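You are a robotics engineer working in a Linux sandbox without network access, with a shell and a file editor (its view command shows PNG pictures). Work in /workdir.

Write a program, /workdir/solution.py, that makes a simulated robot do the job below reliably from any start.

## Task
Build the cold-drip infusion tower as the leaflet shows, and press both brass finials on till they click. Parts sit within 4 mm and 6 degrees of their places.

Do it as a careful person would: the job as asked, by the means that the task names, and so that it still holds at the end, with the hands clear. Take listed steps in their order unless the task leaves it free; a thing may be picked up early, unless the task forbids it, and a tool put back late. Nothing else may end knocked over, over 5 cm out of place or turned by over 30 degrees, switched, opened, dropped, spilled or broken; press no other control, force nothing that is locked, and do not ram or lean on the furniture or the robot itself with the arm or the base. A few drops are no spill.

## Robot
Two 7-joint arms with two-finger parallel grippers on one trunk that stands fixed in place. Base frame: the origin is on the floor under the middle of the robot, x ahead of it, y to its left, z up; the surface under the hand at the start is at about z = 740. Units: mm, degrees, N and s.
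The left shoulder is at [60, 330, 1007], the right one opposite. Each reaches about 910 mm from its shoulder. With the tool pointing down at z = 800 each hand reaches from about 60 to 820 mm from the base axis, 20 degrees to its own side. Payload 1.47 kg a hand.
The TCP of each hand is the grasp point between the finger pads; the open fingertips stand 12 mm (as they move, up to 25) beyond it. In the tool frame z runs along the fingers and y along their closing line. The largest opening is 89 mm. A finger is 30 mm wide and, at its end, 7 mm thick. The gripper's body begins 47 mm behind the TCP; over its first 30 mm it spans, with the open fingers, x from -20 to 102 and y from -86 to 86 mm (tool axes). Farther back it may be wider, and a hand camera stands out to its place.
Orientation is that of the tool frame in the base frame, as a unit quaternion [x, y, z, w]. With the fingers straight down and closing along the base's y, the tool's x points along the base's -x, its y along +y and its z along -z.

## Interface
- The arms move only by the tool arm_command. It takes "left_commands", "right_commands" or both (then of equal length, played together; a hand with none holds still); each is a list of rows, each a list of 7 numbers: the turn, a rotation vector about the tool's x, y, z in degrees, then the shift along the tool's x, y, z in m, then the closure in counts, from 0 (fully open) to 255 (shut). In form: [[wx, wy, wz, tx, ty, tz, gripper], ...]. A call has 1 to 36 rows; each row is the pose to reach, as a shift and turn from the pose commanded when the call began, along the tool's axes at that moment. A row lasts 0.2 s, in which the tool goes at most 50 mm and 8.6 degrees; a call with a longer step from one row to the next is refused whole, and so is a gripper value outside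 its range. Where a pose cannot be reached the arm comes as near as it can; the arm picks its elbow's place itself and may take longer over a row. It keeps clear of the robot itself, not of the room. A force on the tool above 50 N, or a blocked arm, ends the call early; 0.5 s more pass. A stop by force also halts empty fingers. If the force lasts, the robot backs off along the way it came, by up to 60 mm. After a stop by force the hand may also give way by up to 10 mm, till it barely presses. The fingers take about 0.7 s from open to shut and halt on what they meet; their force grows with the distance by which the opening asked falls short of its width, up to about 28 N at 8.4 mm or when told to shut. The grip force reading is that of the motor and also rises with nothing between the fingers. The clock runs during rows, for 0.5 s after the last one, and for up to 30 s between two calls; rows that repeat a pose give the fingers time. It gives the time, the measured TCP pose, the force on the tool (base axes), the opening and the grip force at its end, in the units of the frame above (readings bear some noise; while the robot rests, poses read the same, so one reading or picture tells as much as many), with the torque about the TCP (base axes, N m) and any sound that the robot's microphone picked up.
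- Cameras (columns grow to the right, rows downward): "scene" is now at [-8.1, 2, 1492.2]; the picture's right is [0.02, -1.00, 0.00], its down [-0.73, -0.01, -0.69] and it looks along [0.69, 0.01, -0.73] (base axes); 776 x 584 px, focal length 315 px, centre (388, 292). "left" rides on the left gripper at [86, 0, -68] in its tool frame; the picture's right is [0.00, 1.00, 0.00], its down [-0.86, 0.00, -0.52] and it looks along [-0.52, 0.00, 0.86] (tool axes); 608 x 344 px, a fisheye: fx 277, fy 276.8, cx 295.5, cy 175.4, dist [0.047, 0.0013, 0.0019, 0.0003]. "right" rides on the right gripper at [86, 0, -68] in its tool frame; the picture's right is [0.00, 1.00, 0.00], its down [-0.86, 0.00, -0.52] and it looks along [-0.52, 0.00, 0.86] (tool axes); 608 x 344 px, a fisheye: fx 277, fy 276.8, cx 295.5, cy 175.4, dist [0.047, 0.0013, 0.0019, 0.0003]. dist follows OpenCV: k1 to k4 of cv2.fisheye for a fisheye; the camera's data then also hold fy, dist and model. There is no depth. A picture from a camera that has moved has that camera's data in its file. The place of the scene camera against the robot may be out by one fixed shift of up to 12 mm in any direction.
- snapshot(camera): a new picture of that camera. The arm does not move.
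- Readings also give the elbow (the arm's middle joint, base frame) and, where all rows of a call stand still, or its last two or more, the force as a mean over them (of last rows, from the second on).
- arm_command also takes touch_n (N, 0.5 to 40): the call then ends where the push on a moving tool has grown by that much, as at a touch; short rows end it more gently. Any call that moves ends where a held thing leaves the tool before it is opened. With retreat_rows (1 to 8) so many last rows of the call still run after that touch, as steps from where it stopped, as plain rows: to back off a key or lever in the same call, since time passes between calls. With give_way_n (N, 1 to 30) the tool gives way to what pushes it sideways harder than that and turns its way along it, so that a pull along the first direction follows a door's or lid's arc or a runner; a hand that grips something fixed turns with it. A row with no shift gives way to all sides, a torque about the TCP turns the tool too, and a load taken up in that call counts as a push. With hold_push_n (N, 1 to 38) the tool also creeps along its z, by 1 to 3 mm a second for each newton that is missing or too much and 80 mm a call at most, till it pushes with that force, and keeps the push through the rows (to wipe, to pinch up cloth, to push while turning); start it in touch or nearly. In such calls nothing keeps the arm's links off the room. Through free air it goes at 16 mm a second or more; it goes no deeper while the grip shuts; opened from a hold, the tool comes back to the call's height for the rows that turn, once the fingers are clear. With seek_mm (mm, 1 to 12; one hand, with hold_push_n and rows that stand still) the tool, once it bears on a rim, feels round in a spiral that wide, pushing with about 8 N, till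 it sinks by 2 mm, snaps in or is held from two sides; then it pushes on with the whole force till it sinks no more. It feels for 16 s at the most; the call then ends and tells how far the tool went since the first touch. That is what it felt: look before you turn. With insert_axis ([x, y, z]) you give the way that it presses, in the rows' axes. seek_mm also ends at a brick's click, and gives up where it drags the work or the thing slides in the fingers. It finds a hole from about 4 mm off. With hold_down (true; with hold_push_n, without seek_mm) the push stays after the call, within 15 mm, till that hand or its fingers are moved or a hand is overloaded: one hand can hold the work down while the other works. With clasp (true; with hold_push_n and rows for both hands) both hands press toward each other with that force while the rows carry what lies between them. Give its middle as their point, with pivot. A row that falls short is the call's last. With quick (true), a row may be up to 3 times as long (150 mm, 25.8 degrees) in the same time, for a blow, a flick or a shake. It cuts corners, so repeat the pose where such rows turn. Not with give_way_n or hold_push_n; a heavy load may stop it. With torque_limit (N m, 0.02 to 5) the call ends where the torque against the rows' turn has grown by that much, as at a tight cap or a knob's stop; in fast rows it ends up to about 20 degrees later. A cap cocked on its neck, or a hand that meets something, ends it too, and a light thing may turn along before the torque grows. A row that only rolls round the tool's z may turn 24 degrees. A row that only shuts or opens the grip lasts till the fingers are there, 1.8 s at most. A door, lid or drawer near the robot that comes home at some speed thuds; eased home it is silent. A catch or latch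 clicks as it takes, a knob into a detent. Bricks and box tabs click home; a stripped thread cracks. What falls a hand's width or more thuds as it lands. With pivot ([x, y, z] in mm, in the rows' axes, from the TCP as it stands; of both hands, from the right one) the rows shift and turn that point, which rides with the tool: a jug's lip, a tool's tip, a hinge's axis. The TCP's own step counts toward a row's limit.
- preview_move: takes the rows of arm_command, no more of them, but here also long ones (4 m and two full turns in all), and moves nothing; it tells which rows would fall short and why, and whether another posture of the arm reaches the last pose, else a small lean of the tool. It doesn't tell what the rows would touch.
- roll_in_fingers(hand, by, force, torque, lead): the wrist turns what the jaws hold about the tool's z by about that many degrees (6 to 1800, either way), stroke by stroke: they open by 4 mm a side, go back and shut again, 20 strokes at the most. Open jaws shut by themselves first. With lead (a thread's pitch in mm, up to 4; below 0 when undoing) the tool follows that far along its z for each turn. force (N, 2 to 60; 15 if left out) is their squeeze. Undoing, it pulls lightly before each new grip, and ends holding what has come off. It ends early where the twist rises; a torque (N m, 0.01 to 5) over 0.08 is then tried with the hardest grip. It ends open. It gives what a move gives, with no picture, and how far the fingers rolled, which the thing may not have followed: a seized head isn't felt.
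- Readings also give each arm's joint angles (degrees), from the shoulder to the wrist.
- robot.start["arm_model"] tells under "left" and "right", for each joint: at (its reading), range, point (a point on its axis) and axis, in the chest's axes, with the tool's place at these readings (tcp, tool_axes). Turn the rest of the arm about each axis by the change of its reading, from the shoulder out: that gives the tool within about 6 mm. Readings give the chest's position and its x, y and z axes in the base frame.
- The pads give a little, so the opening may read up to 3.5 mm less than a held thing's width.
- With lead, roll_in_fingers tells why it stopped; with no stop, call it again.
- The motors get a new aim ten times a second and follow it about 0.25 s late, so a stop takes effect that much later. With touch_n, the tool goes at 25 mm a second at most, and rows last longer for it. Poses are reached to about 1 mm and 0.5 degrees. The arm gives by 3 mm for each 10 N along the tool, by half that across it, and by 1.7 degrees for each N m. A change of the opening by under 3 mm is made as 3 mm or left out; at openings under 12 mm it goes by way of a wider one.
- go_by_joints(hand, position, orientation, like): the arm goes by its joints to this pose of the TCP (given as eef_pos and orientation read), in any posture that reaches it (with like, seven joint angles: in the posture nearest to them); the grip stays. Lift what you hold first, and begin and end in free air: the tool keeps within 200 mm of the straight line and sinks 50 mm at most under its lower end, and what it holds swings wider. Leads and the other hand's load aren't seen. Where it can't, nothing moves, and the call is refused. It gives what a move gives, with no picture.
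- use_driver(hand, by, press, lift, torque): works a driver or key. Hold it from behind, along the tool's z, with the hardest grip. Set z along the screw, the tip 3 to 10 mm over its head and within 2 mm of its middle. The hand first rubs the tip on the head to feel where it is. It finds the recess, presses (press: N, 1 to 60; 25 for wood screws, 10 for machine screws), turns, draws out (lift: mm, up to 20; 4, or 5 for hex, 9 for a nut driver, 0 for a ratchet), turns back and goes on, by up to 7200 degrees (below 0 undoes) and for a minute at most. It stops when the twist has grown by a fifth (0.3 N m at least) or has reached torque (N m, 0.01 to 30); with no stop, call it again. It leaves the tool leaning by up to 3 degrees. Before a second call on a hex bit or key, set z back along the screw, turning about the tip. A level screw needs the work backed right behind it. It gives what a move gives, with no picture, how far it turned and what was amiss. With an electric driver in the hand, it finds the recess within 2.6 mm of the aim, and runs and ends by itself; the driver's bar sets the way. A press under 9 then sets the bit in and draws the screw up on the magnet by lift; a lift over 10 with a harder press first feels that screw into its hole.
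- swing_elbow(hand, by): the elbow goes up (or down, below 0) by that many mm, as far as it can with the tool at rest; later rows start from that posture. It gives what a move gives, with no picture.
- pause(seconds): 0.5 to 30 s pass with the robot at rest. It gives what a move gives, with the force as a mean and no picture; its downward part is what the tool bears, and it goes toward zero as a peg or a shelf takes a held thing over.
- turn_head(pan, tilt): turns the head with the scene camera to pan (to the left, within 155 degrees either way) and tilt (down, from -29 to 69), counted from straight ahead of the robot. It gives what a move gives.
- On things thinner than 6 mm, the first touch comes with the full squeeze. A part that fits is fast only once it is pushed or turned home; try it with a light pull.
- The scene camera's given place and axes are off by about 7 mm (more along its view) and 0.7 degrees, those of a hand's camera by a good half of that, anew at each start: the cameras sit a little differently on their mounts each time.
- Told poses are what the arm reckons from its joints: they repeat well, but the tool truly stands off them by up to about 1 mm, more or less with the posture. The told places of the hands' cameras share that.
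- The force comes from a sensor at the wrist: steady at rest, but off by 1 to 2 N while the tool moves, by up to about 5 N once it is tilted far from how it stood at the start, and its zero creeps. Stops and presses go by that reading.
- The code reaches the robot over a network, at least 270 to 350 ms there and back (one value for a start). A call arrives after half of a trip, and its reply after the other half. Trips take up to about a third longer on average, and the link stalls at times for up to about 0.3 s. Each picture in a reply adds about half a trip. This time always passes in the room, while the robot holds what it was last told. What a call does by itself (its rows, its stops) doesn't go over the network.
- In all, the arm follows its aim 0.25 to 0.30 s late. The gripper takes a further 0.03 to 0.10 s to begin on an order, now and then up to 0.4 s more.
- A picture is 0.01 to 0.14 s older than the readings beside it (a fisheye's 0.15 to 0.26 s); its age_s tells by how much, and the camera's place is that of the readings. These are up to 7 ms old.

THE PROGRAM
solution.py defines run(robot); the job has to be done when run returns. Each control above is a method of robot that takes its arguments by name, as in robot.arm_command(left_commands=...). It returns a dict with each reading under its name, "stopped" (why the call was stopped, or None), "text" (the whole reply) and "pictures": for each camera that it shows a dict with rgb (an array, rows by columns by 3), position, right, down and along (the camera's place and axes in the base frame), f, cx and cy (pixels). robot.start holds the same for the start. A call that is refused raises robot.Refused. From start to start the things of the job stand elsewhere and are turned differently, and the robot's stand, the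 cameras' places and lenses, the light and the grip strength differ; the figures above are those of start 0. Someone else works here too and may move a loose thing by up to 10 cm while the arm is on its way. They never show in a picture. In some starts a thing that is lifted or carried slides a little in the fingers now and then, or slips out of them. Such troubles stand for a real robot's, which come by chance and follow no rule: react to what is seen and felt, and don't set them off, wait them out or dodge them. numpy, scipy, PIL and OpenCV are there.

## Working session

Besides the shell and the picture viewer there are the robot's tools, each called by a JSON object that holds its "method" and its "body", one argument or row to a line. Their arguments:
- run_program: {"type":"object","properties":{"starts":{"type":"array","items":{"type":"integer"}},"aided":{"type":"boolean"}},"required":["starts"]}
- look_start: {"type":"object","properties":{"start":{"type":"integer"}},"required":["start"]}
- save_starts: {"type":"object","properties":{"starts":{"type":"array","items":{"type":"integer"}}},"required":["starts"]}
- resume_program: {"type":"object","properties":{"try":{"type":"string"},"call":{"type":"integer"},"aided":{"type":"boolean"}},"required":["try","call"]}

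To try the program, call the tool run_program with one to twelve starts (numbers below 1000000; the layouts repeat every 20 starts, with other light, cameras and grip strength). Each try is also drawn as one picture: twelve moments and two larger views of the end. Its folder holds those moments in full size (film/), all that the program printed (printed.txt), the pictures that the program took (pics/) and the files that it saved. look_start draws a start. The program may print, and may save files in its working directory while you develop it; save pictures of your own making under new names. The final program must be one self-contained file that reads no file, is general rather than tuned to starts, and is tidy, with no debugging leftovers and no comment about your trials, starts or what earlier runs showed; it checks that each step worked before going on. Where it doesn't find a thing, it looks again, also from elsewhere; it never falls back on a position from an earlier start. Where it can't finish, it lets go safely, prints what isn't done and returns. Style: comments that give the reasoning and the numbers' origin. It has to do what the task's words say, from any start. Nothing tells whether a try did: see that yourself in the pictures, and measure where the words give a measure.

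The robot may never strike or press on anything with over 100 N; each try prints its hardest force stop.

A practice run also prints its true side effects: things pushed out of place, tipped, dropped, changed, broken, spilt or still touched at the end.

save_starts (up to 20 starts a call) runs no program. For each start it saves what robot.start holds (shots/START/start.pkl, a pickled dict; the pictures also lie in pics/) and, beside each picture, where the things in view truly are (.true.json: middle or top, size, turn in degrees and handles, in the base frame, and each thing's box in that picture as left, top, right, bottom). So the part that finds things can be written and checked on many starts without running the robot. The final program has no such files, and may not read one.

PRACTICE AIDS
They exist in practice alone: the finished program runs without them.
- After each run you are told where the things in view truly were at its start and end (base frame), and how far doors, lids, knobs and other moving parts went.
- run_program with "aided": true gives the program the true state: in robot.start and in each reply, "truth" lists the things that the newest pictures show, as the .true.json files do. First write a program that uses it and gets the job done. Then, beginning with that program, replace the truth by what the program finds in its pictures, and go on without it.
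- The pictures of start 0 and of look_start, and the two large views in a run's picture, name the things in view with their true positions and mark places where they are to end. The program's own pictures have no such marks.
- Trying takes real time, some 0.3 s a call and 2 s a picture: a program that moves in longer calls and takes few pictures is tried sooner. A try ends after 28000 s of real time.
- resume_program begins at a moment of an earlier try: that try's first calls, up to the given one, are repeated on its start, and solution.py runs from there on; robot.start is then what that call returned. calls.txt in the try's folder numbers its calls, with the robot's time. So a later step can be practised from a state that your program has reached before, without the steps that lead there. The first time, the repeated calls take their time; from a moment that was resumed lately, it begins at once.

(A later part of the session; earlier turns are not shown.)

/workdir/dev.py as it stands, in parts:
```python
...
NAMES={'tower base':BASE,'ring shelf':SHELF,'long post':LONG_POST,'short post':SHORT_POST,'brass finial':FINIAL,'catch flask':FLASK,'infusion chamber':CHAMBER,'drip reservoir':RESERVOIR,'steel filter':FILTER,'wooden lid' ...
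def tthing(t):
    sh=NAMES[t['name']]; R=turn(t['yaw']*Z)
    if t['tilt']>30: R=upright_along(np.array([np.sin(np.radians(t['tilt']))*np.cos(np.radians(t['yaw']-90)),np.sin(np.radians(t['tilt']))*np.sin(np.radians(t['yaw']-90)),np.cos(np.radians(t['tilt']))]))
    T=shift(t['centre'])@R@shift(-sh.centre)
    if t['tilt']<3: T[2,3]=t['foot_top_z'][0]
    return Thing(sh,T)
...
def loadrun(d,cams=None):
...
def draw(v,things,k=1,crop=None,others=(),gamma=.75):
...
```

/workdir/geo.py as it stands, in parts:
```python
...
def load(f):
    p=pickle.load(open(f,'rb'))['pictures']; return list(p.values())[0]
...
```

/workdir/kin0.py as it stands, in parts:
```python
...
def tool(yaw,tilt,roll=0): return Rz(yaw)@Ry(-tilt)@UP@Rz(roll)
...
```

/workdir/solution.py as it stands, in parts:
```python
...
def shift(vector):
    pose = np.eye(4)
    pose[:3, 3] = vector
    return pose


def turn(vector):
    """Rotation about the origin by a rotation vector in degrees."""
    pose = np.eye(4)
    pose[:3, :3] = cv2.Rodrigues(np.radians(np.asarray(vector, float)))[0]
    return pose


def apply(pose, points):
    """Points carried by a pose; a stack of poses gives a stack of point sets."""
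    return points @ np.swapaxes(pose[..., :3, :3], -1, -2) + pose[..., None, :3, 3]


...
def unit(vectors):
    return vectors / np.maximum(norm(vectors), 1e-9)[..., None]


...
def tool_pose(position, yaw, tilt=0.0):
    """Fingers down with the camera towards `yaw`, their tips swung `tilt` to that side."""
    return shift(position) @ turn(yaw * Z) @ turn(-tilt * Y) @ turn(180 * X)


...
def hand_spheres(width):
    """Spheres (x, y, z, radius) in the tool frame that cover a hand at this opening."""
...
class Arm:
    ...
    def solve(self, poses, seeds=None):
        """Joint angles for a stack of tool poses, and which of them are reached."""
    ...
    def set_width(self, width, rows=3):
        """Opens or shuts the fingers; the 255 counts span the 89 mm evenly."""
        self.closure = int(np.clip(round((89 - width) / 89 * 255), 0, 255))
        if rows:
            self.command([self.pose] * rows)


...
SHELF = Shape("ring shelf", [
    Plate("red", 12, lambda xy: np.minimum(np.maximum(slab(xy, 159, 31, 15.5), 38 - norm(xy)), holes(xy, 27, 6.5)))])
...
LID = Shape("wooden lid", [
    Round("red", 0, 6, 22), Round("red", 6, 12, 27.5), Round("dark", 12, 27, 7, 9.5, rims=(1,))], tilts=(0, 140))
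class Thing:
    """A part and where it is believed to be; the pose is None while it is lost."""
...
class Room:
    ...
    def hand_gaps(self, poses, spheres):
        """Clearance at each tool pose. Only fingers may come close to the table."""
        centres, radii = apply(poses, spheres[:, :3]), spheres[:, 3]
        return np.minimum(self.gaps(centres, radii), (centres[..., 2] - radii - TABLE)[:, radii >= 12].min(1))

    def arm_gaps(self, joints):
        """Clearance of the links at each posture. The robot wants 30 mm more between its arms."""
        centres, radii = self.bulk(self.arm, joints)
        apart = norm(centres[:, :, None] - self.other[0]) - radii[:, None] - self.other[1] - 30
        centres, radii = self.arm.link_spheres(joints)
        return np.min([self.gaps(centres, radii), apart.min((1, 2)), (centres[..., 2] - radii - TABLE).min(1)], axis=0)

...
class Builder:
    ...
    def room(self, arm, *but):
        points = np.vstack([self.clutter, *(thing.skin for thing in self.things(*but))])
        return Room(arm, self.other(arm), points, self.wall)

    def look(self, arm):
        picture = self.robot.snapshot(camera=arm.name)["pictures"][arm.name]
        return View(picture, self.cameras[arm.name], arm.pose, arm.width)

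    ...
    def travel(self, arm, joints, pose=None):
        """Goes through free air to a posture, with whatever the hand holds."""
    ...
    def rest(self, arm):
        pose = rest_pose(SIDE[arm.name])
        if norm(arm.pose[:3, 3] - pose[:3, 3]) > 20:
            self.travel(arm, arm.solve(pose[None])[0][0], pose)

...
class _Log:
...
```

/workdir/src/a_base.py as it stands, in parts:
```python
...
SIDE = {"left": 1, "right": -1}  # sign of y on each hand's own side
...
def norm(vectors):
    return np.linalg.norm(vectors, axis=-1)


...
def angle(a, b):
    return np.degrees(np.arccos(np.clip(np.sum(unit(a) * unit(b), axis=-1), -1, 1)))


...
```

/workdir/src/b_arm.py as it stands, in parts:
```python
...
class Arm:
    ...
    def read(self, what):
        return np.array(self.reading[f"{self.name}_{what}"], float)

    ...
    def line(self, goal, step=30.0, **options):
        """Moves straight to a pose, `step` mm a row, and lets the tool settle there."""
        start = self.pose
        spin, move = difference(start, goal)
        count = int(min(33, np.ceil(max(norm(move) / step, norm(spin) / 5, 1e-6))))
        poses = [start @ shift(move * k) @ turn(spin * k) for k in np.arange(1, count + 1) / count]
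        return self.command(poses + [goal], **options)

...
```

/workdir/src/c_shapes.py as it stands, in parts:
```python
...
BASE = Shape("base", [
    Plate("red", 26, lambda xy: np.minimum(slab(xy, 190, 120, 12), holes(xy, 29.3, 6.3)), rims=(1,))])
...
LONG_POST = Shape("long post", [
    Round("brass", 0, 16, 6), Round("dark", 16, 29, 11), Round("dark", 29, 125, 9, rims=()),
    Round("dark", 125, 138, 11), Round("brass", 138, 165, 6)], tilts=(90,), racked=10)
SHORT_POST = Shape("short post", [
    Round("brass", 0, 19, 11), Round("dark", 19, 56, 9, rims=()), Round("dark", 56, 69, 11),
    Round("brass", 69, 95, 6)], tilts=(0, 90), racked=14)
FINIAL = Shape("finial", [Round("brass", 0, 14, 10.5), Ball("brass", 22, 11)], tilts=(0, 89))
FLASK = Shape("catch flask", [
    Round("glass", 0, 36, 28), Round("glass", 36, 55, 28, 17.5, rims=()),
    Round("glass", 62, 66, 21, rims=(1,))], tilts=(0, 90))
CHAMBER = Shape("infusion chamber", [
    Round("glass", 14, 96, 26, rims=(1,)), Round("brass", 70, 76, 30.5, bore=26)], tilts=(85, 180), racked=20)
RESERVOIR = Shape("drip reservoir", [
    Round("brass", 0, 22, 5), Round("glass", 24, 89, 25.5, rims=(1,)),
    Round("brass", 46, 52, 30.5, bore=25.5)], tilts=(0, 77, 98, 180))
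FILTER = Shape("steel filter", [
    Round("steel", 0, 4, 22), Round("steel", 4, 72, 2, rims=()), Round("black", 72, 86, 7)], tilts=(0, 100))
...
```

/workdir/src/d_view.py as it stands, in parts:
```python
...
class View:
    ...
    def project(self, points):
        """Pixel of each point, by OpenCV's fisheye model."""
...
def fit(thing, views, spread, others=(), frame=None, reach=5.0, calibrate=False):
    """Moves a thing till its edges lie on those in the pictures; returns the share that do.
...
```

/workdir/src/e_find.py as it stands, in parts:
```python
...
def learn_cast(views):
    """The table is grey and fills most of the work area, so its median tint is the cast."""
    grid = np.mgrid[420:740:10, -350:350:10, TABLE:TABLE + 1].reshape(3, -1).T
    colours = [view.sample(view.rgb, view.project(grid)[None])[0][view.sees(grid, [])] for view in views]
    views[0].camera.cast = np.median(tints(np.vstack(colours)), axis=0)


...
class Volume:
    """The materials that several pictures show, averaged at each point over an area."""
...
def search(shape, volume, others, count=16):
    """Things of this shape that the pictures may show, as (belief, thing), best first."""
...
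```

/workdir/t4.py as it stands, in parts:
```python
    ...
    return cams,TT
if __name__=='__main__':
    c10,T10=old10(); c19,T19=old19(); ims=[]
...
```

```bash
cd /workdir && python3 -c "
exec(open('dev.py').read())
V,c=loadrun('runs/015_start21')
for i,v in enumerate(V):
    if i>=14: print(i,v.n,v.hand,v.tool[:3,3].round(),round(angle(v.tool[:3,2],-Z)))
print([t for t in V[40].truth][:3])
"
```

```text
14 34 right [ 442. -284.  833.] 0
15 36 right [ 443. -285.  774.] 1
16 41 right [554. -24. 824.] 1
17 43 right [578.  -5. 803.] 3
18 48 right [574. -10. 844.] 2
19 52 left [677. 308. 950.] 0
20 54 left [679. 305. 886.] 1
21 59 left [548.  69. 925.] 0
22 61 left [575.  52. 907.] 1
23 65 left [575.  52. 946.] 1
24 69 left [679. 357. 948.] 0
25 71 left [678. 359. 887.] 0
26 77 left [561. -52. 926.] 0
27 79 left [581. -76. 908.] 1
28 83 left [581. -75. 947.] 0
29 87 left [560. 216. 819.] 0
30 89 left [560. 216. 760.] 0
31 94 left [561.  14. 957.] 0
32 96 left [577. -11. 940.] 0
33 100 left [578. -11. 968.] 0
34 104 right [ 655. -180.  920.] 1
35 106 right [ 654. -181.  860.] 1
36 111 right [ 552.  -29. 1023.] 1
37 113 right [ 578.  -10. 1006.] 1
38 117 right [578. -11. 989.] 1
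39 120 right [368. 105. 903.] 10
40 122 right [374. 114. 845.] 10
41 127 right [ 551.  -29. 1054.] 10
42 129 right [ 575.  -12. 1037.] 11
43 133 right [ 565.  -18. 1006.] 11
44 137 left [677. 207. 883.] 0
45 139 left [676. 210. 823.] 0
46 144 left [ 546.   66. 1008.] 1
47 146 left [571.  54. 990.] 1
48 150 left [ 571.   53. 1030.] 1
49 154 left [667. 261. 882.] 10
50 156 left [674. 258. 822.] 10
51 161 left [ 559.  -53. 1007.] 11
52 163 left [581. -74. 987.] 9
53 167 left [ 574.  -69. 1028.] 9
54 171 left [422. 287. 819.] 0
55 173 left [421. 288. 760.] 0
56 178 left [ 560.   16. 1039.] 0
57 180 left [ 577.  -11. 1020.] 0
58 184 left [ 577.  -12. 1051.] 0
59 188 left [444. 108. 828.] 1
60 190 left [444. 108. 768.] 2
61 195 left [ 574.   39. 1038.] 90
62 197 left [ 572.   71. 1021.] 90
63 204 left [567. 130. 982.] 90
64 208 right [702. -20. 810.] 48
65 210 right [688.  22. 771.] 47
66 215 right [ 579.  -64. 1051.] 39
67 217 right [ 589.  -94. 1033.] 38
68 224 right [ 602. -130. 1020.] 38
69 227 right [ 768. -306.  880.] 10
70 229 right [ 779. -306.  820.] 10
71 234 right [ 550.  -30. 1084.] 10
72 236 right [ 575.  -12. 1065.] 10
73 241 right [ 566.  -15. 1104.] 10
[{'name': 'tower base', 'centre': [576.0, -10.0, 753.0], 'size': [190.0, 120.0, 26.0], 'yaw': -85.0, 'tilt': 0, 'foot_top_z': [740.0, 766.0]}, {'name': 'long post', 'centre': [581.0, -74.0, 832.0], 'size': [22.0, 22.0, 165.0], 'yaw': -131.0, 'tilt': 0, 'foot_top_z': [750.0, 915.0]}, {'name': 'short post', 'centre': [676.0, 257.0, 801.0], 'size': [22.0, 22.0, 95.0], 'yaw': -91.0, 'tilt': 0, 'foot_top_z': [754.0, 849.0]}]
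```

```bash
cd /workdir && cat >> dev.py <<'E'
def calrun(d):
    """views of a run with calibrated cameras"""
    V,cams=loadrun(d); f=d+'/cal.pkl'
    if os.path.exists(f):
        for h,(c,k) in pickle.load(open(f,'rb')).items(): cams[h].correction=c; cams[h].cast=k
        return V,cams
    own={h:[v for v in V[:14] if v.hand==h] for h in SIDE}
    for o in own.values(): learn_cast(o)
    base=search(BASE,Volume(V[:14]),[],3)[0][1]
    for o in own.values(): fit(base,o,[0,0,5,10,10,0],reach=6,calibrate=True)
    pickle.dump({h:(c.correction,c.cast) for h,c in cams.items()},open(f,'wb'))
    return V,cams
def vtruth(v,shape=None):
    return [tthing(t) for t in v.truth if t['name'] in NAMES and shape in (None,NAMES[t['name']])]
def sheet(ims,cols,name='v/a.png'):
    h=max(i.shape[0] for i in ims); w=max(i.shape[1] for i in ims)
    ims=[cv2.copyMakeBorder(i,0,h-i.shape[0],0,w-i.shape[1],0) for i in ims]
    ims+= [ims[0]*0]*(-len(ims)%cols)
    cv2.imwrite(name,np.vstack([np.hstack(ims[i:i+cols]) for i in range(0,len(ims),cols)])[...,::-1])
E
cat > t10.py <<'E'
exec(open('dev.py').read())
V,c=calrun('runs/015_start21')
ims=[]
for i in (45,46,47,48,53,61):
    v=V[i]; ts=sorted(vtruth(v,SHORT_POST),key=lambda t:norm(t.centre-v.tool[:3,3]))
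    ims.append(draw(v,ts[:1],k=520,crop=1,gamma=.55))
sheet(ims,3)
E
python3 t10.py
```

```text
(no output)
```

View /workdir/v/a.png

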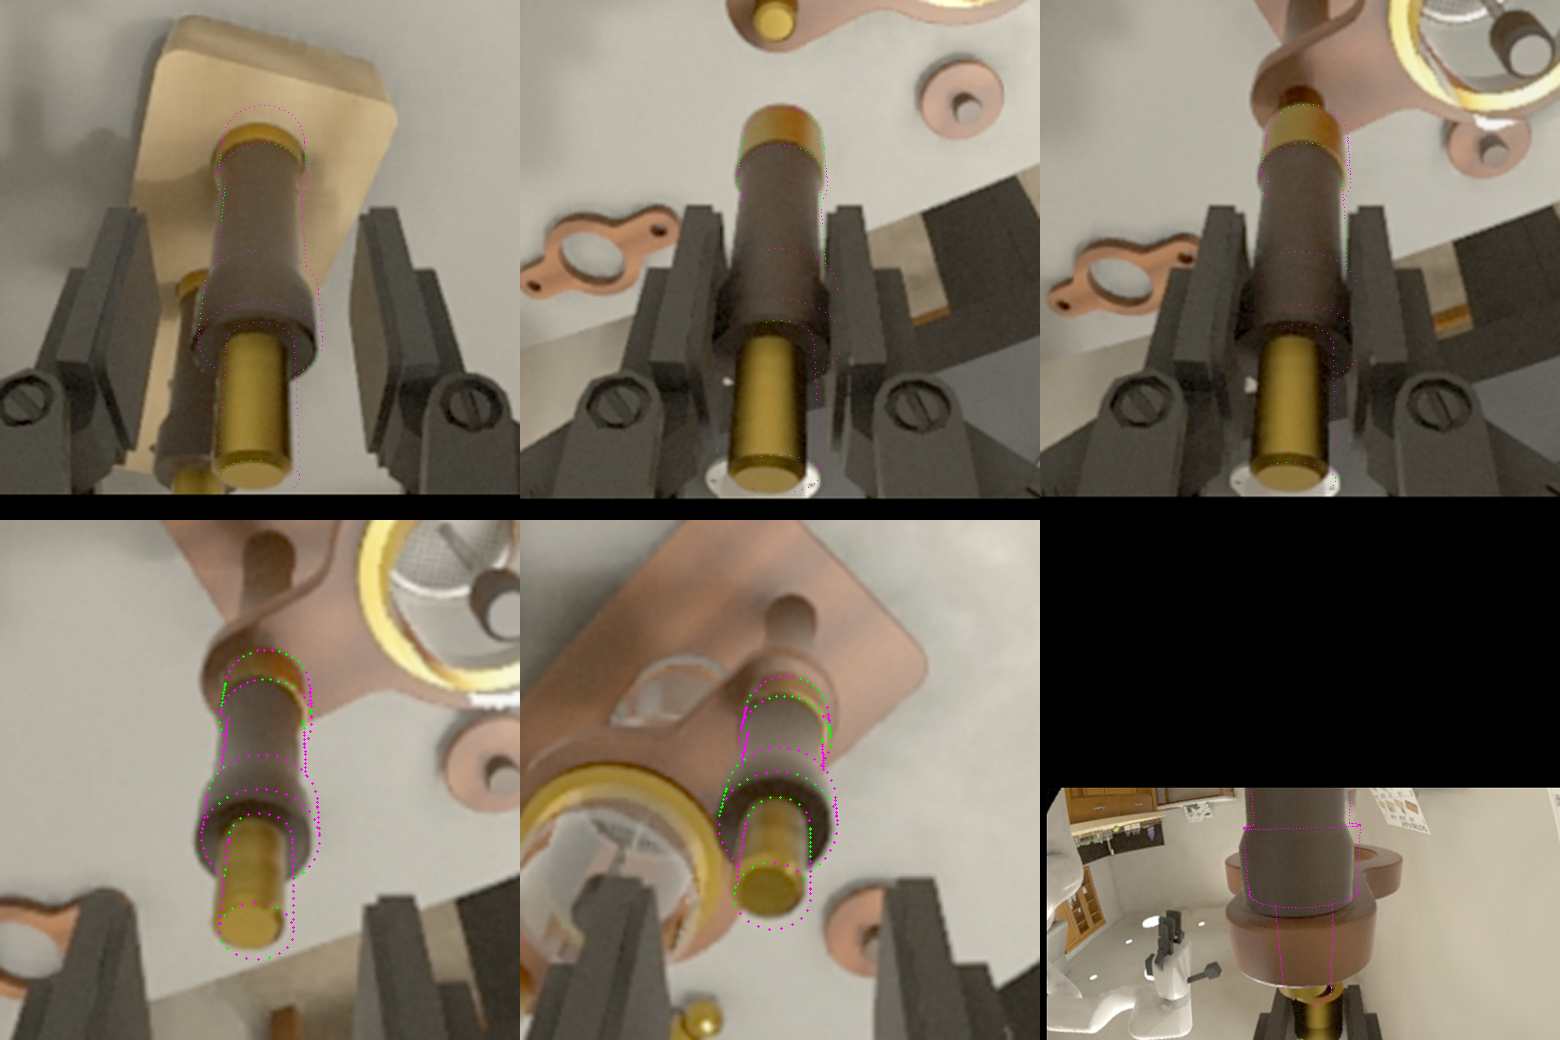

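```bash
cd /workdir && cat > moves.py <<'E'
import pickle,sys,numpy as np
for d in sys.argv[1:]:
    st,calls=pickle.load(open(d+'/log.pkl','rb')); print('==',d)
    known={}
    for t in st.get('truth') or []: known.setdefault(t['name'],[]).append(t)
    last=st
    for i,(n,kw,o) in enumerate(calls):
        if isinstance(o,str): print(i+1,o); continue
        if n!='snapshot': last=o
        ev=[l for l in o['text'].split('\n') if l.startswith('heard') or 'left the tool' in l or 'limit' in l]
        if ev: print(i+1,n,ev,[np.round(last[h+'_eef_pos']) for h in ('left','right')])
        for t in o.get('truth') or []:
            L=known.setdefault(t['name'],[]); c=np.array(t['centre'])
            hand=min(np.linalg.norm(c-last[h+'_eef_pos']) for h in ('left','right'))
            if not L or min(np.linalg.norm(c-k['centre']) for k in L)>2.5:
                if hand>90 and i>30: print('  ',i+1,t['name'],t['centre'],t['tilt'],t['yaw'],'hand',round(hand))
                L.append(t)
E
python3 moves.py runs/015_start{20,34,21,37}; python3 - <<'E'
import pickle
st,calls=pickle.load(open('/workdir/runs/015_start34/log.pkl','rb'))
for n,kw,o in calls[-4:]: print(n,{k:v for k,v in kw.items() if 'comm' not in k},o['text'][:1500],'\n')
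E
grep -v survey runs/015_start21/printed.txt | head -12 | cut -c1-300
```

```text
== runs/015_start20
   147 long post [556.0, 23.0, 833.0] 4 -49.0 hand 144
   147 ring shelf [558.0, -42.0, 895.0] 2 -85.0 hand 100
   147 infusion chamber [559.0, -41.0, 877.0] 2 -71.0 hand 115
   147 steel filter [559.0, -41.0, 890.0] 2 -156.0 hand 104
   148 steel filter [565.0, -39.0, 889.0] 0 -159.0 hand 103
182 arm_command ['heard: thud, thud'] [array([570., -31., 981.]), array([ 310., -330., 1140.])]
   182 short post [707.0, -71.0, 751.0] 89 -120.0 hand 271
== runs/015_start34
108 go_by_joints ['stopped (right hand): the held thing left the tool; the commanded pose is now the measured one'] [array([ 310.,  329., 1140.]), array([ 635., -130.,  958.])]
   108 infusion chamber [640.0, -128.0, 774.0] 98 -109.0 hand 184
== runs/015_start21
   203 short post [558.0, -70.0, 957.0] 23 -107.0 hand 202
   203 ring shelf [550.0, -4.0, 988.0] 15 83.0 hand 136
   203 long post [568.0, 54.0, 833.0] 2 -41.0 hand 167
   203 ring shelf [573.0, -10.0, 894.0] 2 -84.0 hand 166
   203 infusion chamber [574.0, -9.0, 876.0] 2 -107.0 hand 175
   203 steel filter [573.0, -8.0, 889.0] 2 -33.0 hand 167
222 arm_command ['heard: thud'] [array([ 310.,  330., 1140.]), array([590., -94., 973.])]
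   222 ring shelf [546.0, -4.0, 988.0] 16 83.0 hand 101
   222 short post [558.0, 57.0, 949.0] 7 -43.0 hand 156
   222 brass finial [551.0, 61.0, 1003.0] 13 -1.0 hand 163
   222 brass finial [646.0, -115.0, 751.0] 89 -46.0 hand 230
   226 extracts sign [689.0, -545.0, 766.0] 0 -90.0 hand 276
   235 short post [564.0, -70.0, 957.0] 21 -109.0 hand 123
   235 short post [567.0, 58.0, 948.0] 5 -43.0 hand 136
   235 brass finial [562.0, 62.0, 1003.0] 11 -1.0 hand 97
   237 brass finial [565.0, 61.0, 1003.0] 7 -2.0 hand 91
238 arm_command ['heard: thud, thud'] [array([ 310.,  330., 1140.]), array([ 574.,  -10., 1045.])]
   238 short post [443.0, -48.0, 761.0] 97 -96.0 hand 315
   238 short post [570.0, 51.0, 948.0] 4 -43.0 hand 114
   238 wooden lid [414.0, 8.0, 764.0] 45 -95.0 hand 324
   239 short post [429.0, -87.0, 751.0] 89 99.0 hand 337
   239 wooden lid [408.0, 10.0, 753.0] 0 128.0 hand 337
   240 drip reservoir [572.0, -16.0, 991.0] 14 -121.0 hand 114
244 go_by_joints ['stopped (right hand): the force on the tool passed its limit at 61 N (the readings are from after the stop); the commanded pose is now the measured one'] [array([ 310.,  330., 1140.]), array([452., -11., 903.])]
   244 long post [583.0, -72.0, 833.0] 2 -135.0 hand 161
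   244 ring shelf [550.0, -7.0, 959.0] 23 73.0 hand 113
   244 long post [573.0, 56.0, 833.0] 3 -42.0 hand 155
   244 short post [571.0, 54.0, 949.0] 9 -45.0 hand 143
   244 ring shelf [580.0, -6.0, 895.0] 1 -86.0 hand 129
   244 infusion chamber [580.0, -6.0, 877.0] 1 -110.0 hand 131
   244 steel filter [581.0, -5.0, 890.0] 1 -44.0 hand 130
   244 drip reservoir [544.0, -9.0, 974.0] 29 -107.0 hand 116
   244 brass finial [564.0, 45.0, 1005.0] 20 -6.0 hand 162
== runs/015_start37
   41 infusion tower leaflet [946.0, -127.0, 873.0] 0 -81.0 hand 275
   199 short post [726.0, -116.0, 948.0] 4 -136.0 hand 172
   199 ring shelf [691.0, -65.0, 980.0] 1 -56.0 hand 102
   199 steel filter [690.0, -58.0, 889.0] 0 -77.0 hand 157
   200 ring shelf [691.0, -60.0, 894.0] 0 -56.0 hand 154
   200 infusion chamber [692.0, -60.0, 876.0] 0 -64.0 hand 169
   201 long post [727.0, -116.0, 833.0] 5 -151.0 hand 225
   201 ring shelf [693.0, -67.0, 895.0] 1 -56.0 hand 140
   201 long post [655.0, -10.0, 833.0] 5 -45.0 hand 164
   201 short post [731.0, -128.0, 950.0] 9 -136.0 hand 175
   201 ring shelf [696.0, -80.0, 982.0] 3 -55.0 hand 111
   201 infusion chamber [694.0, -67.0, 877.0] 1 -63.0 hand 153
   201 steel filter [694.0, -66.0, 890.0] 1 -77.0 hand 143
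202 arm_command ['heard: thud, thud'] [array([645.,  17., 992.]), array([ 310., -330., 1140.])]
   202 drip reservoir [484.0, -137.0, 771.0] 89 -70.0 hand 314
   202 brass finial [563.0, -33.0, 751.0] 88 -63.0 hand 260
   203 drip reservoir [478.0, -140.0, 771.0] 97 14.0 hand 365
   221 short post [655.0, -2.0, 948.0] 1 -44.0 hand 151
224 arm_command ['heard: thud'] [array([ 310.,  330., 1140.]), array([ 712., -181.,  993.])]
   224 long post [723.0, -118.0, 833.0] 7 -152.0 hand 172
   224 short post [628.0, -87.0, 777.0] 57 29.0 hand 250
   224 ring shelf [688.0, -72.0, 900.0] 7 -56.0 hand 145
   224 infusion chamber [688.0, -70.0, 882.0] 7 -64.0 hand 159
   224 steel filter [687.0, -71.0, 895.0] 7 -78.0 hand 149
   225 short post [626.0, -93.0, 771.0] 63 77.0 hand 254
   226 ring shelf [657.0, -93.0, 966.0] 13 -13.0 hand 108
   228 ring shelf [663.0, -77.0, 966.0] 13 -29.0 hand 179
snapshot {'camera': 'right'} taken 

arm_command {} clock: 224.5
left_eef_pos: [310.3, 330.0, 1140.3]
left_orientation: [0.991, 0.002, 0.131, 0.001]
left_force: [0.2, -0.2, 0.2]
left_mean force: [0.23, -0.24, 0.04]
left_torque: [0.05, 0.02, 0.02]
left_width: 85.3
left_grip_force: 0.0
left_joint angles: [-21.4, -56.2, 9.5, 133.7, 11.9, 87.4, -13.9]
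left_elbow: [-137.0, 244.1, 1213.0]
right_eef_pos: [706.5, -159.9, 860.2]
right_orientation: [0.991, 0.131, -0.001, 0.004]
right_force: [-0.8, 0.1, -0.3]
right_mean force: [-0.77, 0.12, -0.09]
right_torque: [0.01, -0.12, 0.01]
right_width: 51.2
right_grip_force: 27.9
right_joint angles: [9.7, 46.5, 8.4, 67.1, -7.0, 67.1, 3.1]
right_elbow: [304.1, -280.9, 1170.9]
right joints allow a turn about the tool's z of: [190.0, -190.0]
chest position: [-0.0, 0.3, 1007.1]
chest axes: [[1.0, 0.0, 0.0], [0.0, 1.0, 0.0], [0.0, 0.0, 1.0]]
head pan, tilt: [-4.4, 52.3] 

arm_command {} clock: 226.8
left_eef_pos: [310.3, 330.0, 1140.3]
left_orientation: [0.991, 0.002, 0.131, 0.001]
left_force: [0.2, -0.3, 0.0]
left_torque: [0.06, 0.02, 0.02]
left_width: 85.3
left_grip_force: 0.1
left_joint angles: [-21.4, -56.2, 9.5, 133.7, 11.9, 87.4, -13.9]
left_elbow: [-137.0, 244.1, 1213.0]
right_eef_pos: [706.4, -160.5, 905.5]
right_orientation: [0.991, 0.131, -0.001, 0.003]
right_force: [-0.6, -0.2, -1.1]
right_torque: [0.03, -0.1, 0.0]
right_width: 51.2
right_grip_force: 28.2
right_joint angles: [9.9, 44.8, 8.5, 62.5, -6.6, 73.3, 2.7]
right_elbow: [298.2, -281.1, 1178.1]
right joints allow a turn about the tool's z of: [190.0, -190.0]
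chest position: [-0.0, 0.3, 1007.1]
chest axes: [[1.0, 0.0, 0.0], [0.0, 1.0, 0.0], [0.0, 0.0, 1.0]]
head pan, tilt: [-4.4, 52.3] 

go_by_joints {'hand': 'right', 'position': [534.4227647438017, -106.14689209052126, 1084.1476634391242], 'like': [16.213668499972247, 8.974227887515397, 10.0, 87.0971403911063, -1.449537601507932, 83.41014103915383, 3.1606109187645672], 'orientation': [0.9797394636644153, 0.20019272284526143, 0.005250043503173298, -0.002427777085904565]} clock: 228.7
left_eef_pos: [309.5, 329.1, 1140.3]
left_orientation: [0.991, 0.001, 0.132, 0.001]
left_force: [-1.4, -0.6, -0.1]
left_torque: [0.08, -0.15, 0.01]
left_width: 85.3
left_grip_force: 0.1
left_joint angles: [-21.4, -56.5, 9.5, 133.8, 11.9, 87.4, -13.9]
left_elbow: [-138.0, 242.9, 1211.9]
right_eef_pos: [635.1, -130.4, 957.9]
right_orientation: [0.987, 0.16, -0.028, -0.001]
right_force: [-1.4, 0.0, -10.2]
right_torque: [-0.07, -0.12, 0.01]
right_width: 0.0
right_grip_force: 18.5
right_joint angles: [11.4, 31.6, 10.8, 75.0, -5.1, 77.1, 3.5]
right_elbow: [250.9, -280.8, 1228.9]
chest position: [-0.2, -0.0, 1007.1]
chest axes: [[1.0, -0.0003, -0.0002], [0.0003, 1.0, 0.0003], [0.0002, -0.0003, 1.0]]
head pan, tilt: [-4.4, 52.3]
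stopped (right hand): the held thing left the tool; the commanded pose is now the measured one 

PICK catch flask right [120, 84] (0, 0, array([ -3.,  -3.,  10., 145.,   1.,  38.,   6.]))
   look 0.39 moved [ 0.3 -0.5 -0. ] err[ 1.5 -1.1  0. ] lean 0.8/0
   look 0.33 moved [-1.3  0.3  0. ] err[ 0.3 -0.8  0. ] lean 2.0/0
   grip 56.0 [-0.2  1.1  0.   1.6  0.  -0.9]
PLACE 56 300 [ 23.  30.  10. 101.  -7.  48.   1.]
    route right 2 short 0 ends [25. 21.]
   held 0.39 [-0.3 -1.4 -0.   1.8  1.  -2.9] before err[ 1.1  0.  -0.9] lean 0.2/2 after err[3.3 0.4 2.1] lean 1.3/2
   base 0.75 err[ 1.7 -0.9 -0. ] lean 0.0/0 dyaw -0.3
   over [0.1 1.6 0.4]
   down short 4.0 True [0.  0.1 0.4] 56.0 []
   seek [-0.6 -2.5  2.3] [-1.9 -2.3  7.8] ['the right tool went since the first touch: [-0.5, -2.9, -1.4]']
   set 0.39 [ 0.6  0.1 -0.  -2.2  1.3  0.3] fit err[ 1.9 -0.2  0.3] lean 0.6/0 seat err[ 2.7  2.1 -0. ] lean 0.0/0
```

```bash
cd /workdir && cat > t10.py <<'E'
exec(open('dev.py').read())
V,c=calrun('runs/015_start21')
def crop(v,t,k=520,g=.6):
    im=(255*(v.picture['rgb']/255.)**g).astype('u1'); P=v.project(t.skin); lo,hi=P.min(0),P.max(0); c=(lo+hi)/2; r=int((hi-lo).max()/2)+10
    im=cv2.warpAffine(im,np.array([[1.,0,r-int(c[0])],[0,1,r-int(c[1])]]),(2*r,2*r))
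    return cv2.resize(im,(k,k),interpolation=cv2.INTER_CUBIC)
ims=[]
for i,sh in ((15,FLASK),(16,FLASK),(21,LONG_POST),(36,CHAMBER),(41,FILTER),(60,FINIAL),(66,FINIAL),(71,RESERVOIR),(63,SHORT_POST)):
    v=V[i]; ts=sorted(vtruth(v,sh),key=lambda t:norm(t.centre-v.tool[:3,3]))
    ims.append(crop(v,ts[0]))
sheet(ims,3)
E
python3 t10.py
```

```text
(no output)
```

View /workdir/v/a.png

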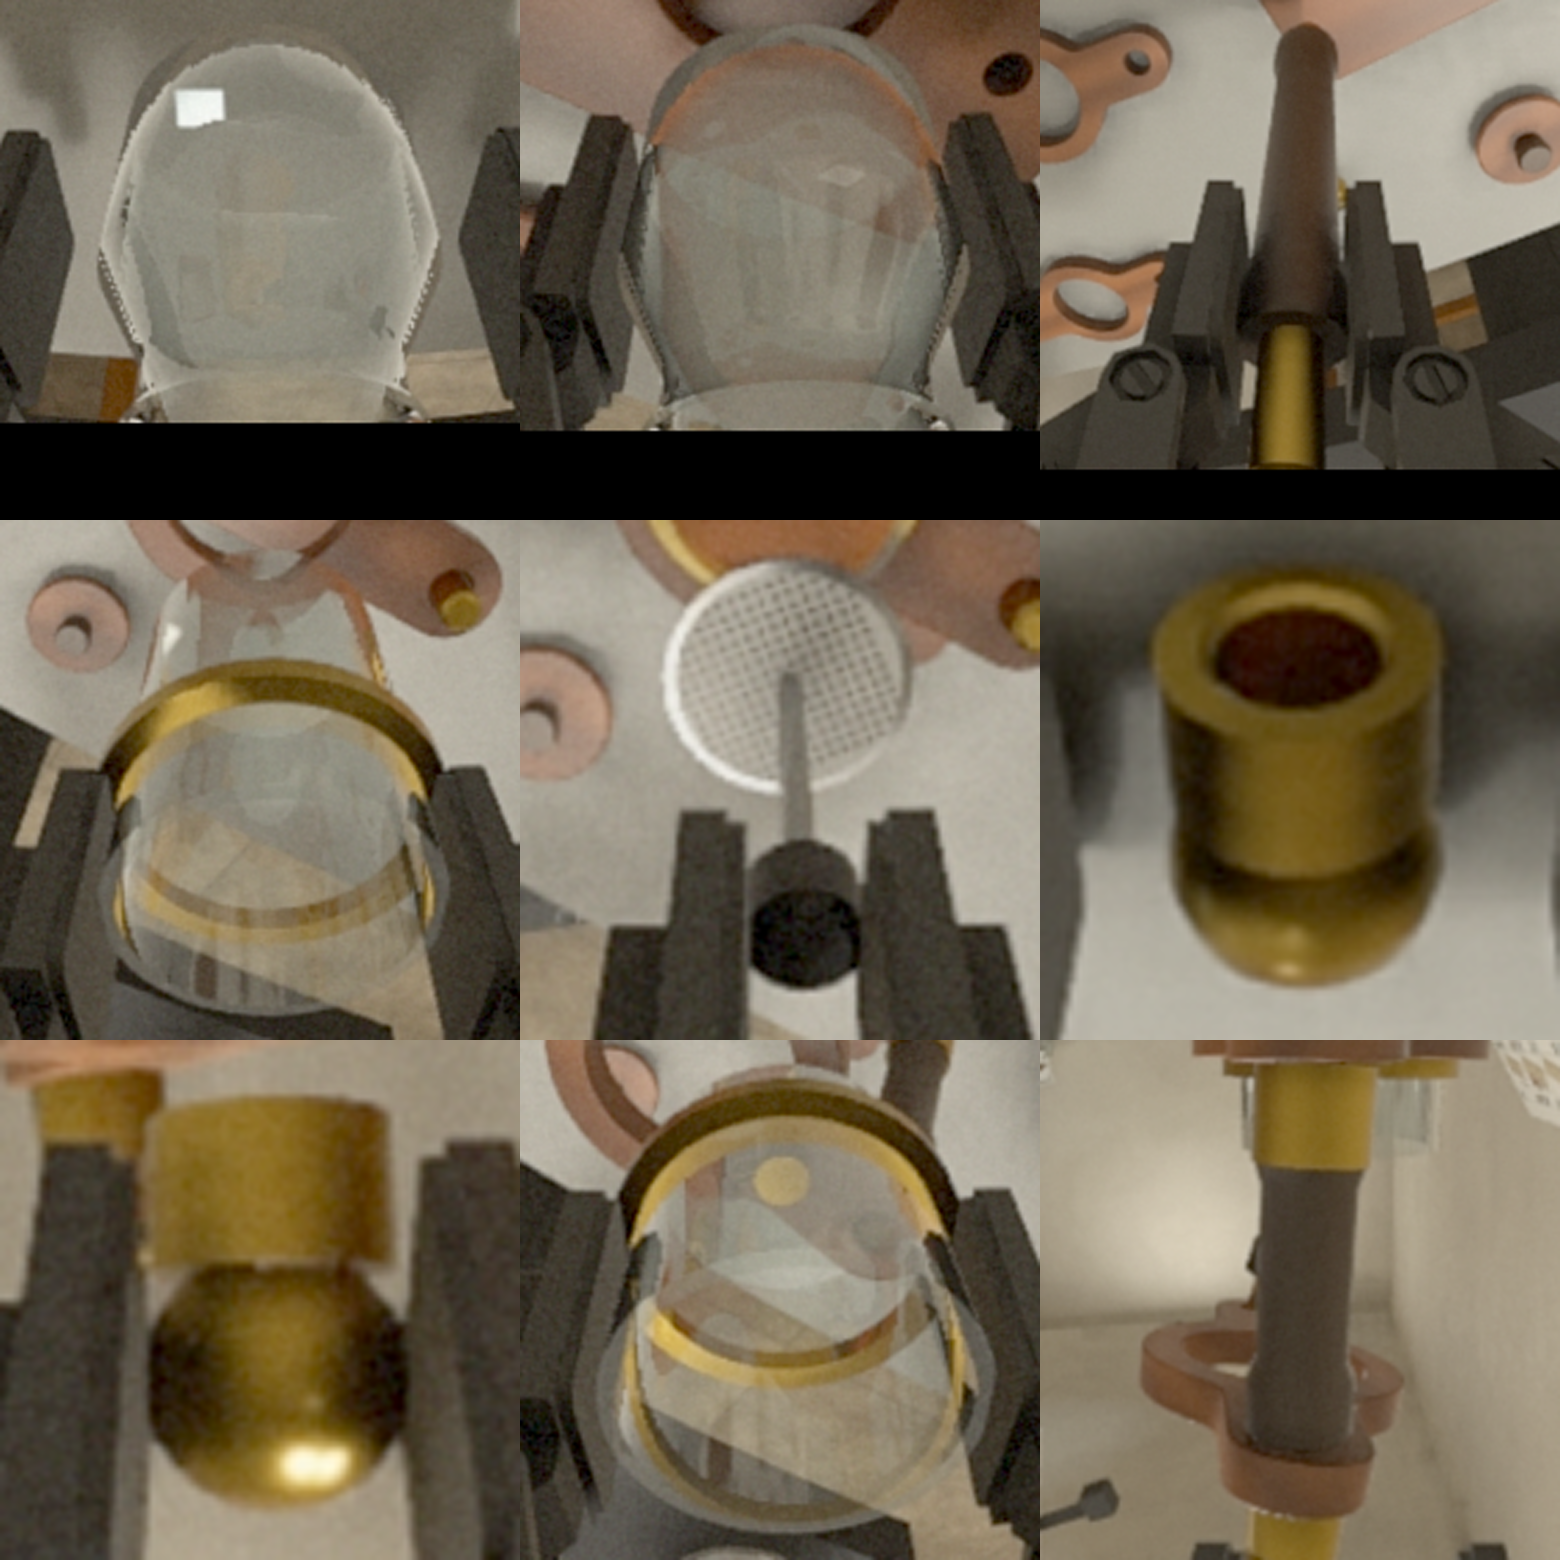

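```bash
cd /workdir
cat > exp1.py <<'E'
import pickle
def run(robot):
    print(list(robot.start.keys()))
    st,calls=pickle.load(open('/workdir/runs/015_start21/log.pkl','rb'))
    for k in ('arm_model',): robot.start.setdefault(k,st[k])
    log=_Log(robot)
    try:
        b=Builder(log)
        N={'tower base':BASE,'ring shelf':SHELF,'long post':LONG_POST,'short post':SHORT_POST,'brass finial':FINIAL,'catch flask':FLASK,'infusion chamber':CHAMBER,'drip reservoir':RESERVOIR,'steel filter':FILTER,'wooden lid':LID}
        T=[]
        for n,kw,o in calls[176:184]:
            if o.get('truth'): T=o['truth']
        th=[Thing(N[t['name']],shift(t['centre'])@turn(t['yaw']*Z)@shift(-N[t['name']].centre)) for t in T if t['name'] in N]
        b.base=th[0]; b.loose=th[1:]; b.wall=490
        L,R=b.arms['left'],b.arms['right']
        b.rest(L); R.set_width(89)
        def cam(eye,target,flip):
            # tool pose that puts the camera at eye looking (a little under) at target
            d=unit(np.array(target,float)-eye); yaw=np.degrees(np.arctan2(d[1],d[0])); el=np.degrees(np.arcsin(-d[2]))
            p=tool_pose([0,0,0],yaw+180,-(90-el-31)) if flip else tool_pose([0,0,0],yaw,90-el+31)
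            return shift(eye-apply(p,np.array([86.,0,-68]))[0])@p
        c=np.array([576.,-10,0])
        jobs=[]
        for z,zt,back,side in ((990,985,150,64),(940,940,150,64),(940,940,150,0),(890,885,160,0),(860,835,170,64),(840,800,170,0),(850,790,170,64)):
            jobs.append((c+[-back,-side-25,z],c+[5*side/64,-side,zt]))
        jobs.append((np.array([427-60,-2-70,815.]),[427,-2,753]))
        jobs.append((np.array([778-130,-306,835.]),[778,-306,790]))
        for eye,t in jobs:
            best=None
            for flip in (1,0):
                p=cam(eye,t,flip); j,ok=R.solve(p[None])
                g=min(b.room(R).hand_gaps(p[None],hand_spheres(89))[0],b.room(R).arm_gaps(j)[0])
                print(eye,flip,ok,j.round(),g)
                if ok[0] and g>5: best=(j[0],p); break
            if best:
                try: b.travel(R,*best); b.look(R)
                except Trouble as e: print(e)
    finally:
        pickle.dump(({k:v for k,v in robot.start.items() if k!='pictures'},log.calls),open('log.pkl','wb'))
E
cat src/[a-z]_*.py exp1.py > solution.py
```

```text
(no output)
```

{"method": "resume_program", "body": {
  "try": "015_start21",
  "call": 184,
  "aided": true
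}}

```text
start 21: the program ran to its end; ended at 417 s after 19 calls; force stops 0; side effects: none; picture: runs/016_start21/film.png
truly, at the start (base frame, mm): tower base middle [577.0, -6.0, 753.0], turned -85.0 degrees; long post middle [678.0, 357.0, 832.0], turned -91.0 degrees; short post middle [676.0, 257.0, 801.0], turned -91.0 degrees; ring shelf middle [420.0, 287.0, 746.0], turned 93.0 degrees; long post middle [677.0, 307.0, 832.0], turned -91.0 degrees; short post middle [675.0, 207.0, 801.0], turned -91.0 degrees; ring shelf middle [559.0, 216.0, 746.0], turned -96.0 degrees; infusion chamber middle [653.0, -179.0, 808.0], turned -128.0 degrees; steel filter middle [374.0, 117.0, 783.0], turned -6.0 degrees; drip reservoir middle [778.0, -306.0, 785.0], turned -159.0 degrees; wooden lid middle [427.0, -2.0, 753.0], turned -67.0 degrees; catch flask middle [441.0, -284.0, 773.0], turned 145.0 degrees; brass finial middle [443.0, 110.0, 751.0], turned 0.0 degrees; brass finial middle [682.0, 36.0, 751.0], turned 19.0 degrees; post holder middle [677.0, 282.0, 753.0], turned -91.0 degrees; glassware holder middle [626.0, -215.0, 757.0], turned -128.0 degrees
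truly, at the end (base frame, mm): tower base middle [576.0, -10.0, 753.0], turned -85.0 degrees; long post middle [581.0, -74.0, 832.0], turned -131.0 degrees; short post middle [581.0, -74.0, 947.0], turned -117.0 degrees; ring shelf middle [576.0, -11.0, 978.0], turned 94.0 degrees; long post middle [571.0, 54.0, 832.0], turned -41.0 degrees; short post middle [571.0, 53.0, 947.0], turned -41.0 degrees; ring shelf middle [577.0, -10.0, 894.0], turned -85.0 degrees; infusion chamber middle [578.0, -9.0, 876.0], turned -109.0 degrees; steel filter middle [577.0, -9.0, 889.0], turned -34.0 degrees; drip reservoir middle [778.0, -306.0, 785.0], turned -159.0 degrees; wooden lid middle [427.0, -2.0, 753.0], turned -67.0 degrees; catch flask middle [576.0, -9.0, 790.0], turned -175.0 degrees; brass finial middle [443.0, 110.0, 751.0], turned 0.0 degrees; brass finial middle [682.0, 36.0, 751.0], turned 19.0 degrees; glassware holder middle [626.0, -215.0, 757.0], turned -128.0 degrees; infusion tower leaflet middle [894.0, -3.0, 873.0], turned -79.0 degrees
['stopped', 'text', 'clock', 'left_eef_pos', 'left_orientation', 'left_force', 'left_torque', 'left_width', 'left_grip_force', 'left_joint angles', 'left_elbow', 'right_eef_pos', 'right_orientation', 'right_force', 'right_torque', 'right_width', 'right_grip_force', 'right_joint angles', 'right_elbow', 'chest position', 'chest axes', 'head pan, tilt', 'taken', 'truth', 'pictures', 'arm_model']
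[426. -99. 990.] 1 [ True] [[ 16. -12.  10. 136. -92.  13. -77.]] 25.0
[426. -99. 940.] 1 [ True] [[  18.   -7.   10.  137. -114.   17.  -54.]] 6.784073768760207
[426. -35. 940.] 1 [ True] [[  27.   -1.   10.  131. -104.   24.  -60.]] 11.981858832517442
    route right 2 short 0 ends [ 6.33034381 11.94838366]
[416. -35. 890.] 1 [ True] [[  28.    4.   10.  132. -111.   27.  -50.]] 25.0
[406. -99. 860.] 1 [ True] [[  19.    4.   10.  137. -119.   19.  -46.]] 21.126269837373567
    route right 2 short 0 ends [25.         21.11059583]
[406. -35. 840.] 1 [ True] [[  26.   13.   10.  129. -104.   22.  -57.]] 25.0
    route right 2 short 0 ends [21.48663879 25.        ]
[406. -99. 850.] 1 [ True] [[  16.    9.   10.  134. -100.   13.  -67.]] 25.0
[367. -72. 815.] 1 [False] [[ 36.  17.  10. 140.  34.   8. 140.]] 25.0
[367. -72. 815.] 0 [False] [[  18.   40.   10.  152.  140.   88. -140.]] -54.67299267236308
[ 648. -306.  835.] 1 [False] [[ -12.   38.   10.  101.  -60.    8. -127.]] 20.3856585217103
[ 648. -306.  835.] 0 [False] [[  -6.   48.   10.  126. -140.   83.  140.]] -64.32022803022767
```

```bash
cd /workdir && cat > t11.py <<'E'
exec(open('dev.py').read())
_,cams=calrun('runs/015_start21')
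V,_=loadrun('runs/016_start21',cams)
def rect(v,xy,z0,z1,r,k=8,g=.6,zref=0,axis=None):
    d=unit((np.array([*xy,0])-v.eye)*[1,1,0]); u=np.cross(d,Z)
    zz,rr=np.mgrid[z1:z0:-1/k,-r:r:1/k]
    P=np.array([*xy,0])+rr[...,None]*u+zz[...,None]*Z
    im=cv2.remap((255*(v.picture['rgb']/255.)**g).astype('u1'),v.project(P).astype('f4'),None,cv2.INTER_CUBIC)
    for z in range(int(z0),int(z1)):
        if (z-zref)%5==0:
            y=int((z1-z)*k); cv2.line(im,(0,y),(14 if (z-zref)%10 else 24,y),(0,0,255)); 
            if (z-zref)%10==0: cv2.putText(im,str(int(z-zref)),(26,y+4),0,.4,(0,0,255))
            for x in range(-int(r//5)*5,int(r),5): cv2.circle(im,(int((x+r)*k),y),1,(0,255,0) if x%10==0 else (0,150,255),-1)
    return im
if __name__=='__main__':
    print([v.eye.round() for v in V])
    ims=[rect(V[0],(581,-74),890,1000,22,9,zref=900),rect(V[1],(581,-74),890,1000,22,9,zref=900),rect(V[3],(581,-74),810,920,22,9,zref=750),rect(V[6],(581,-74),750,860,22,9,zref=750)]
    sheet(ims,4)
    ims=[rect(V[3],(578,-9),820,935,40,8,zref=828),rect(V[5],(576,-9),750,865,40,8,zref=757)]
    sheet(ims,2,'v/b.png')
E
python3 t11.py
```

```text
[array([ 426., -101.,  990.]), array([ 426., -100.,  940.]), array([426., -37., 940.]), array([416., -37., 890.]), array([ 406., -101.,  859.]), array([406., -38., 840.]), array([ 406., -101.,  849.])]
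```

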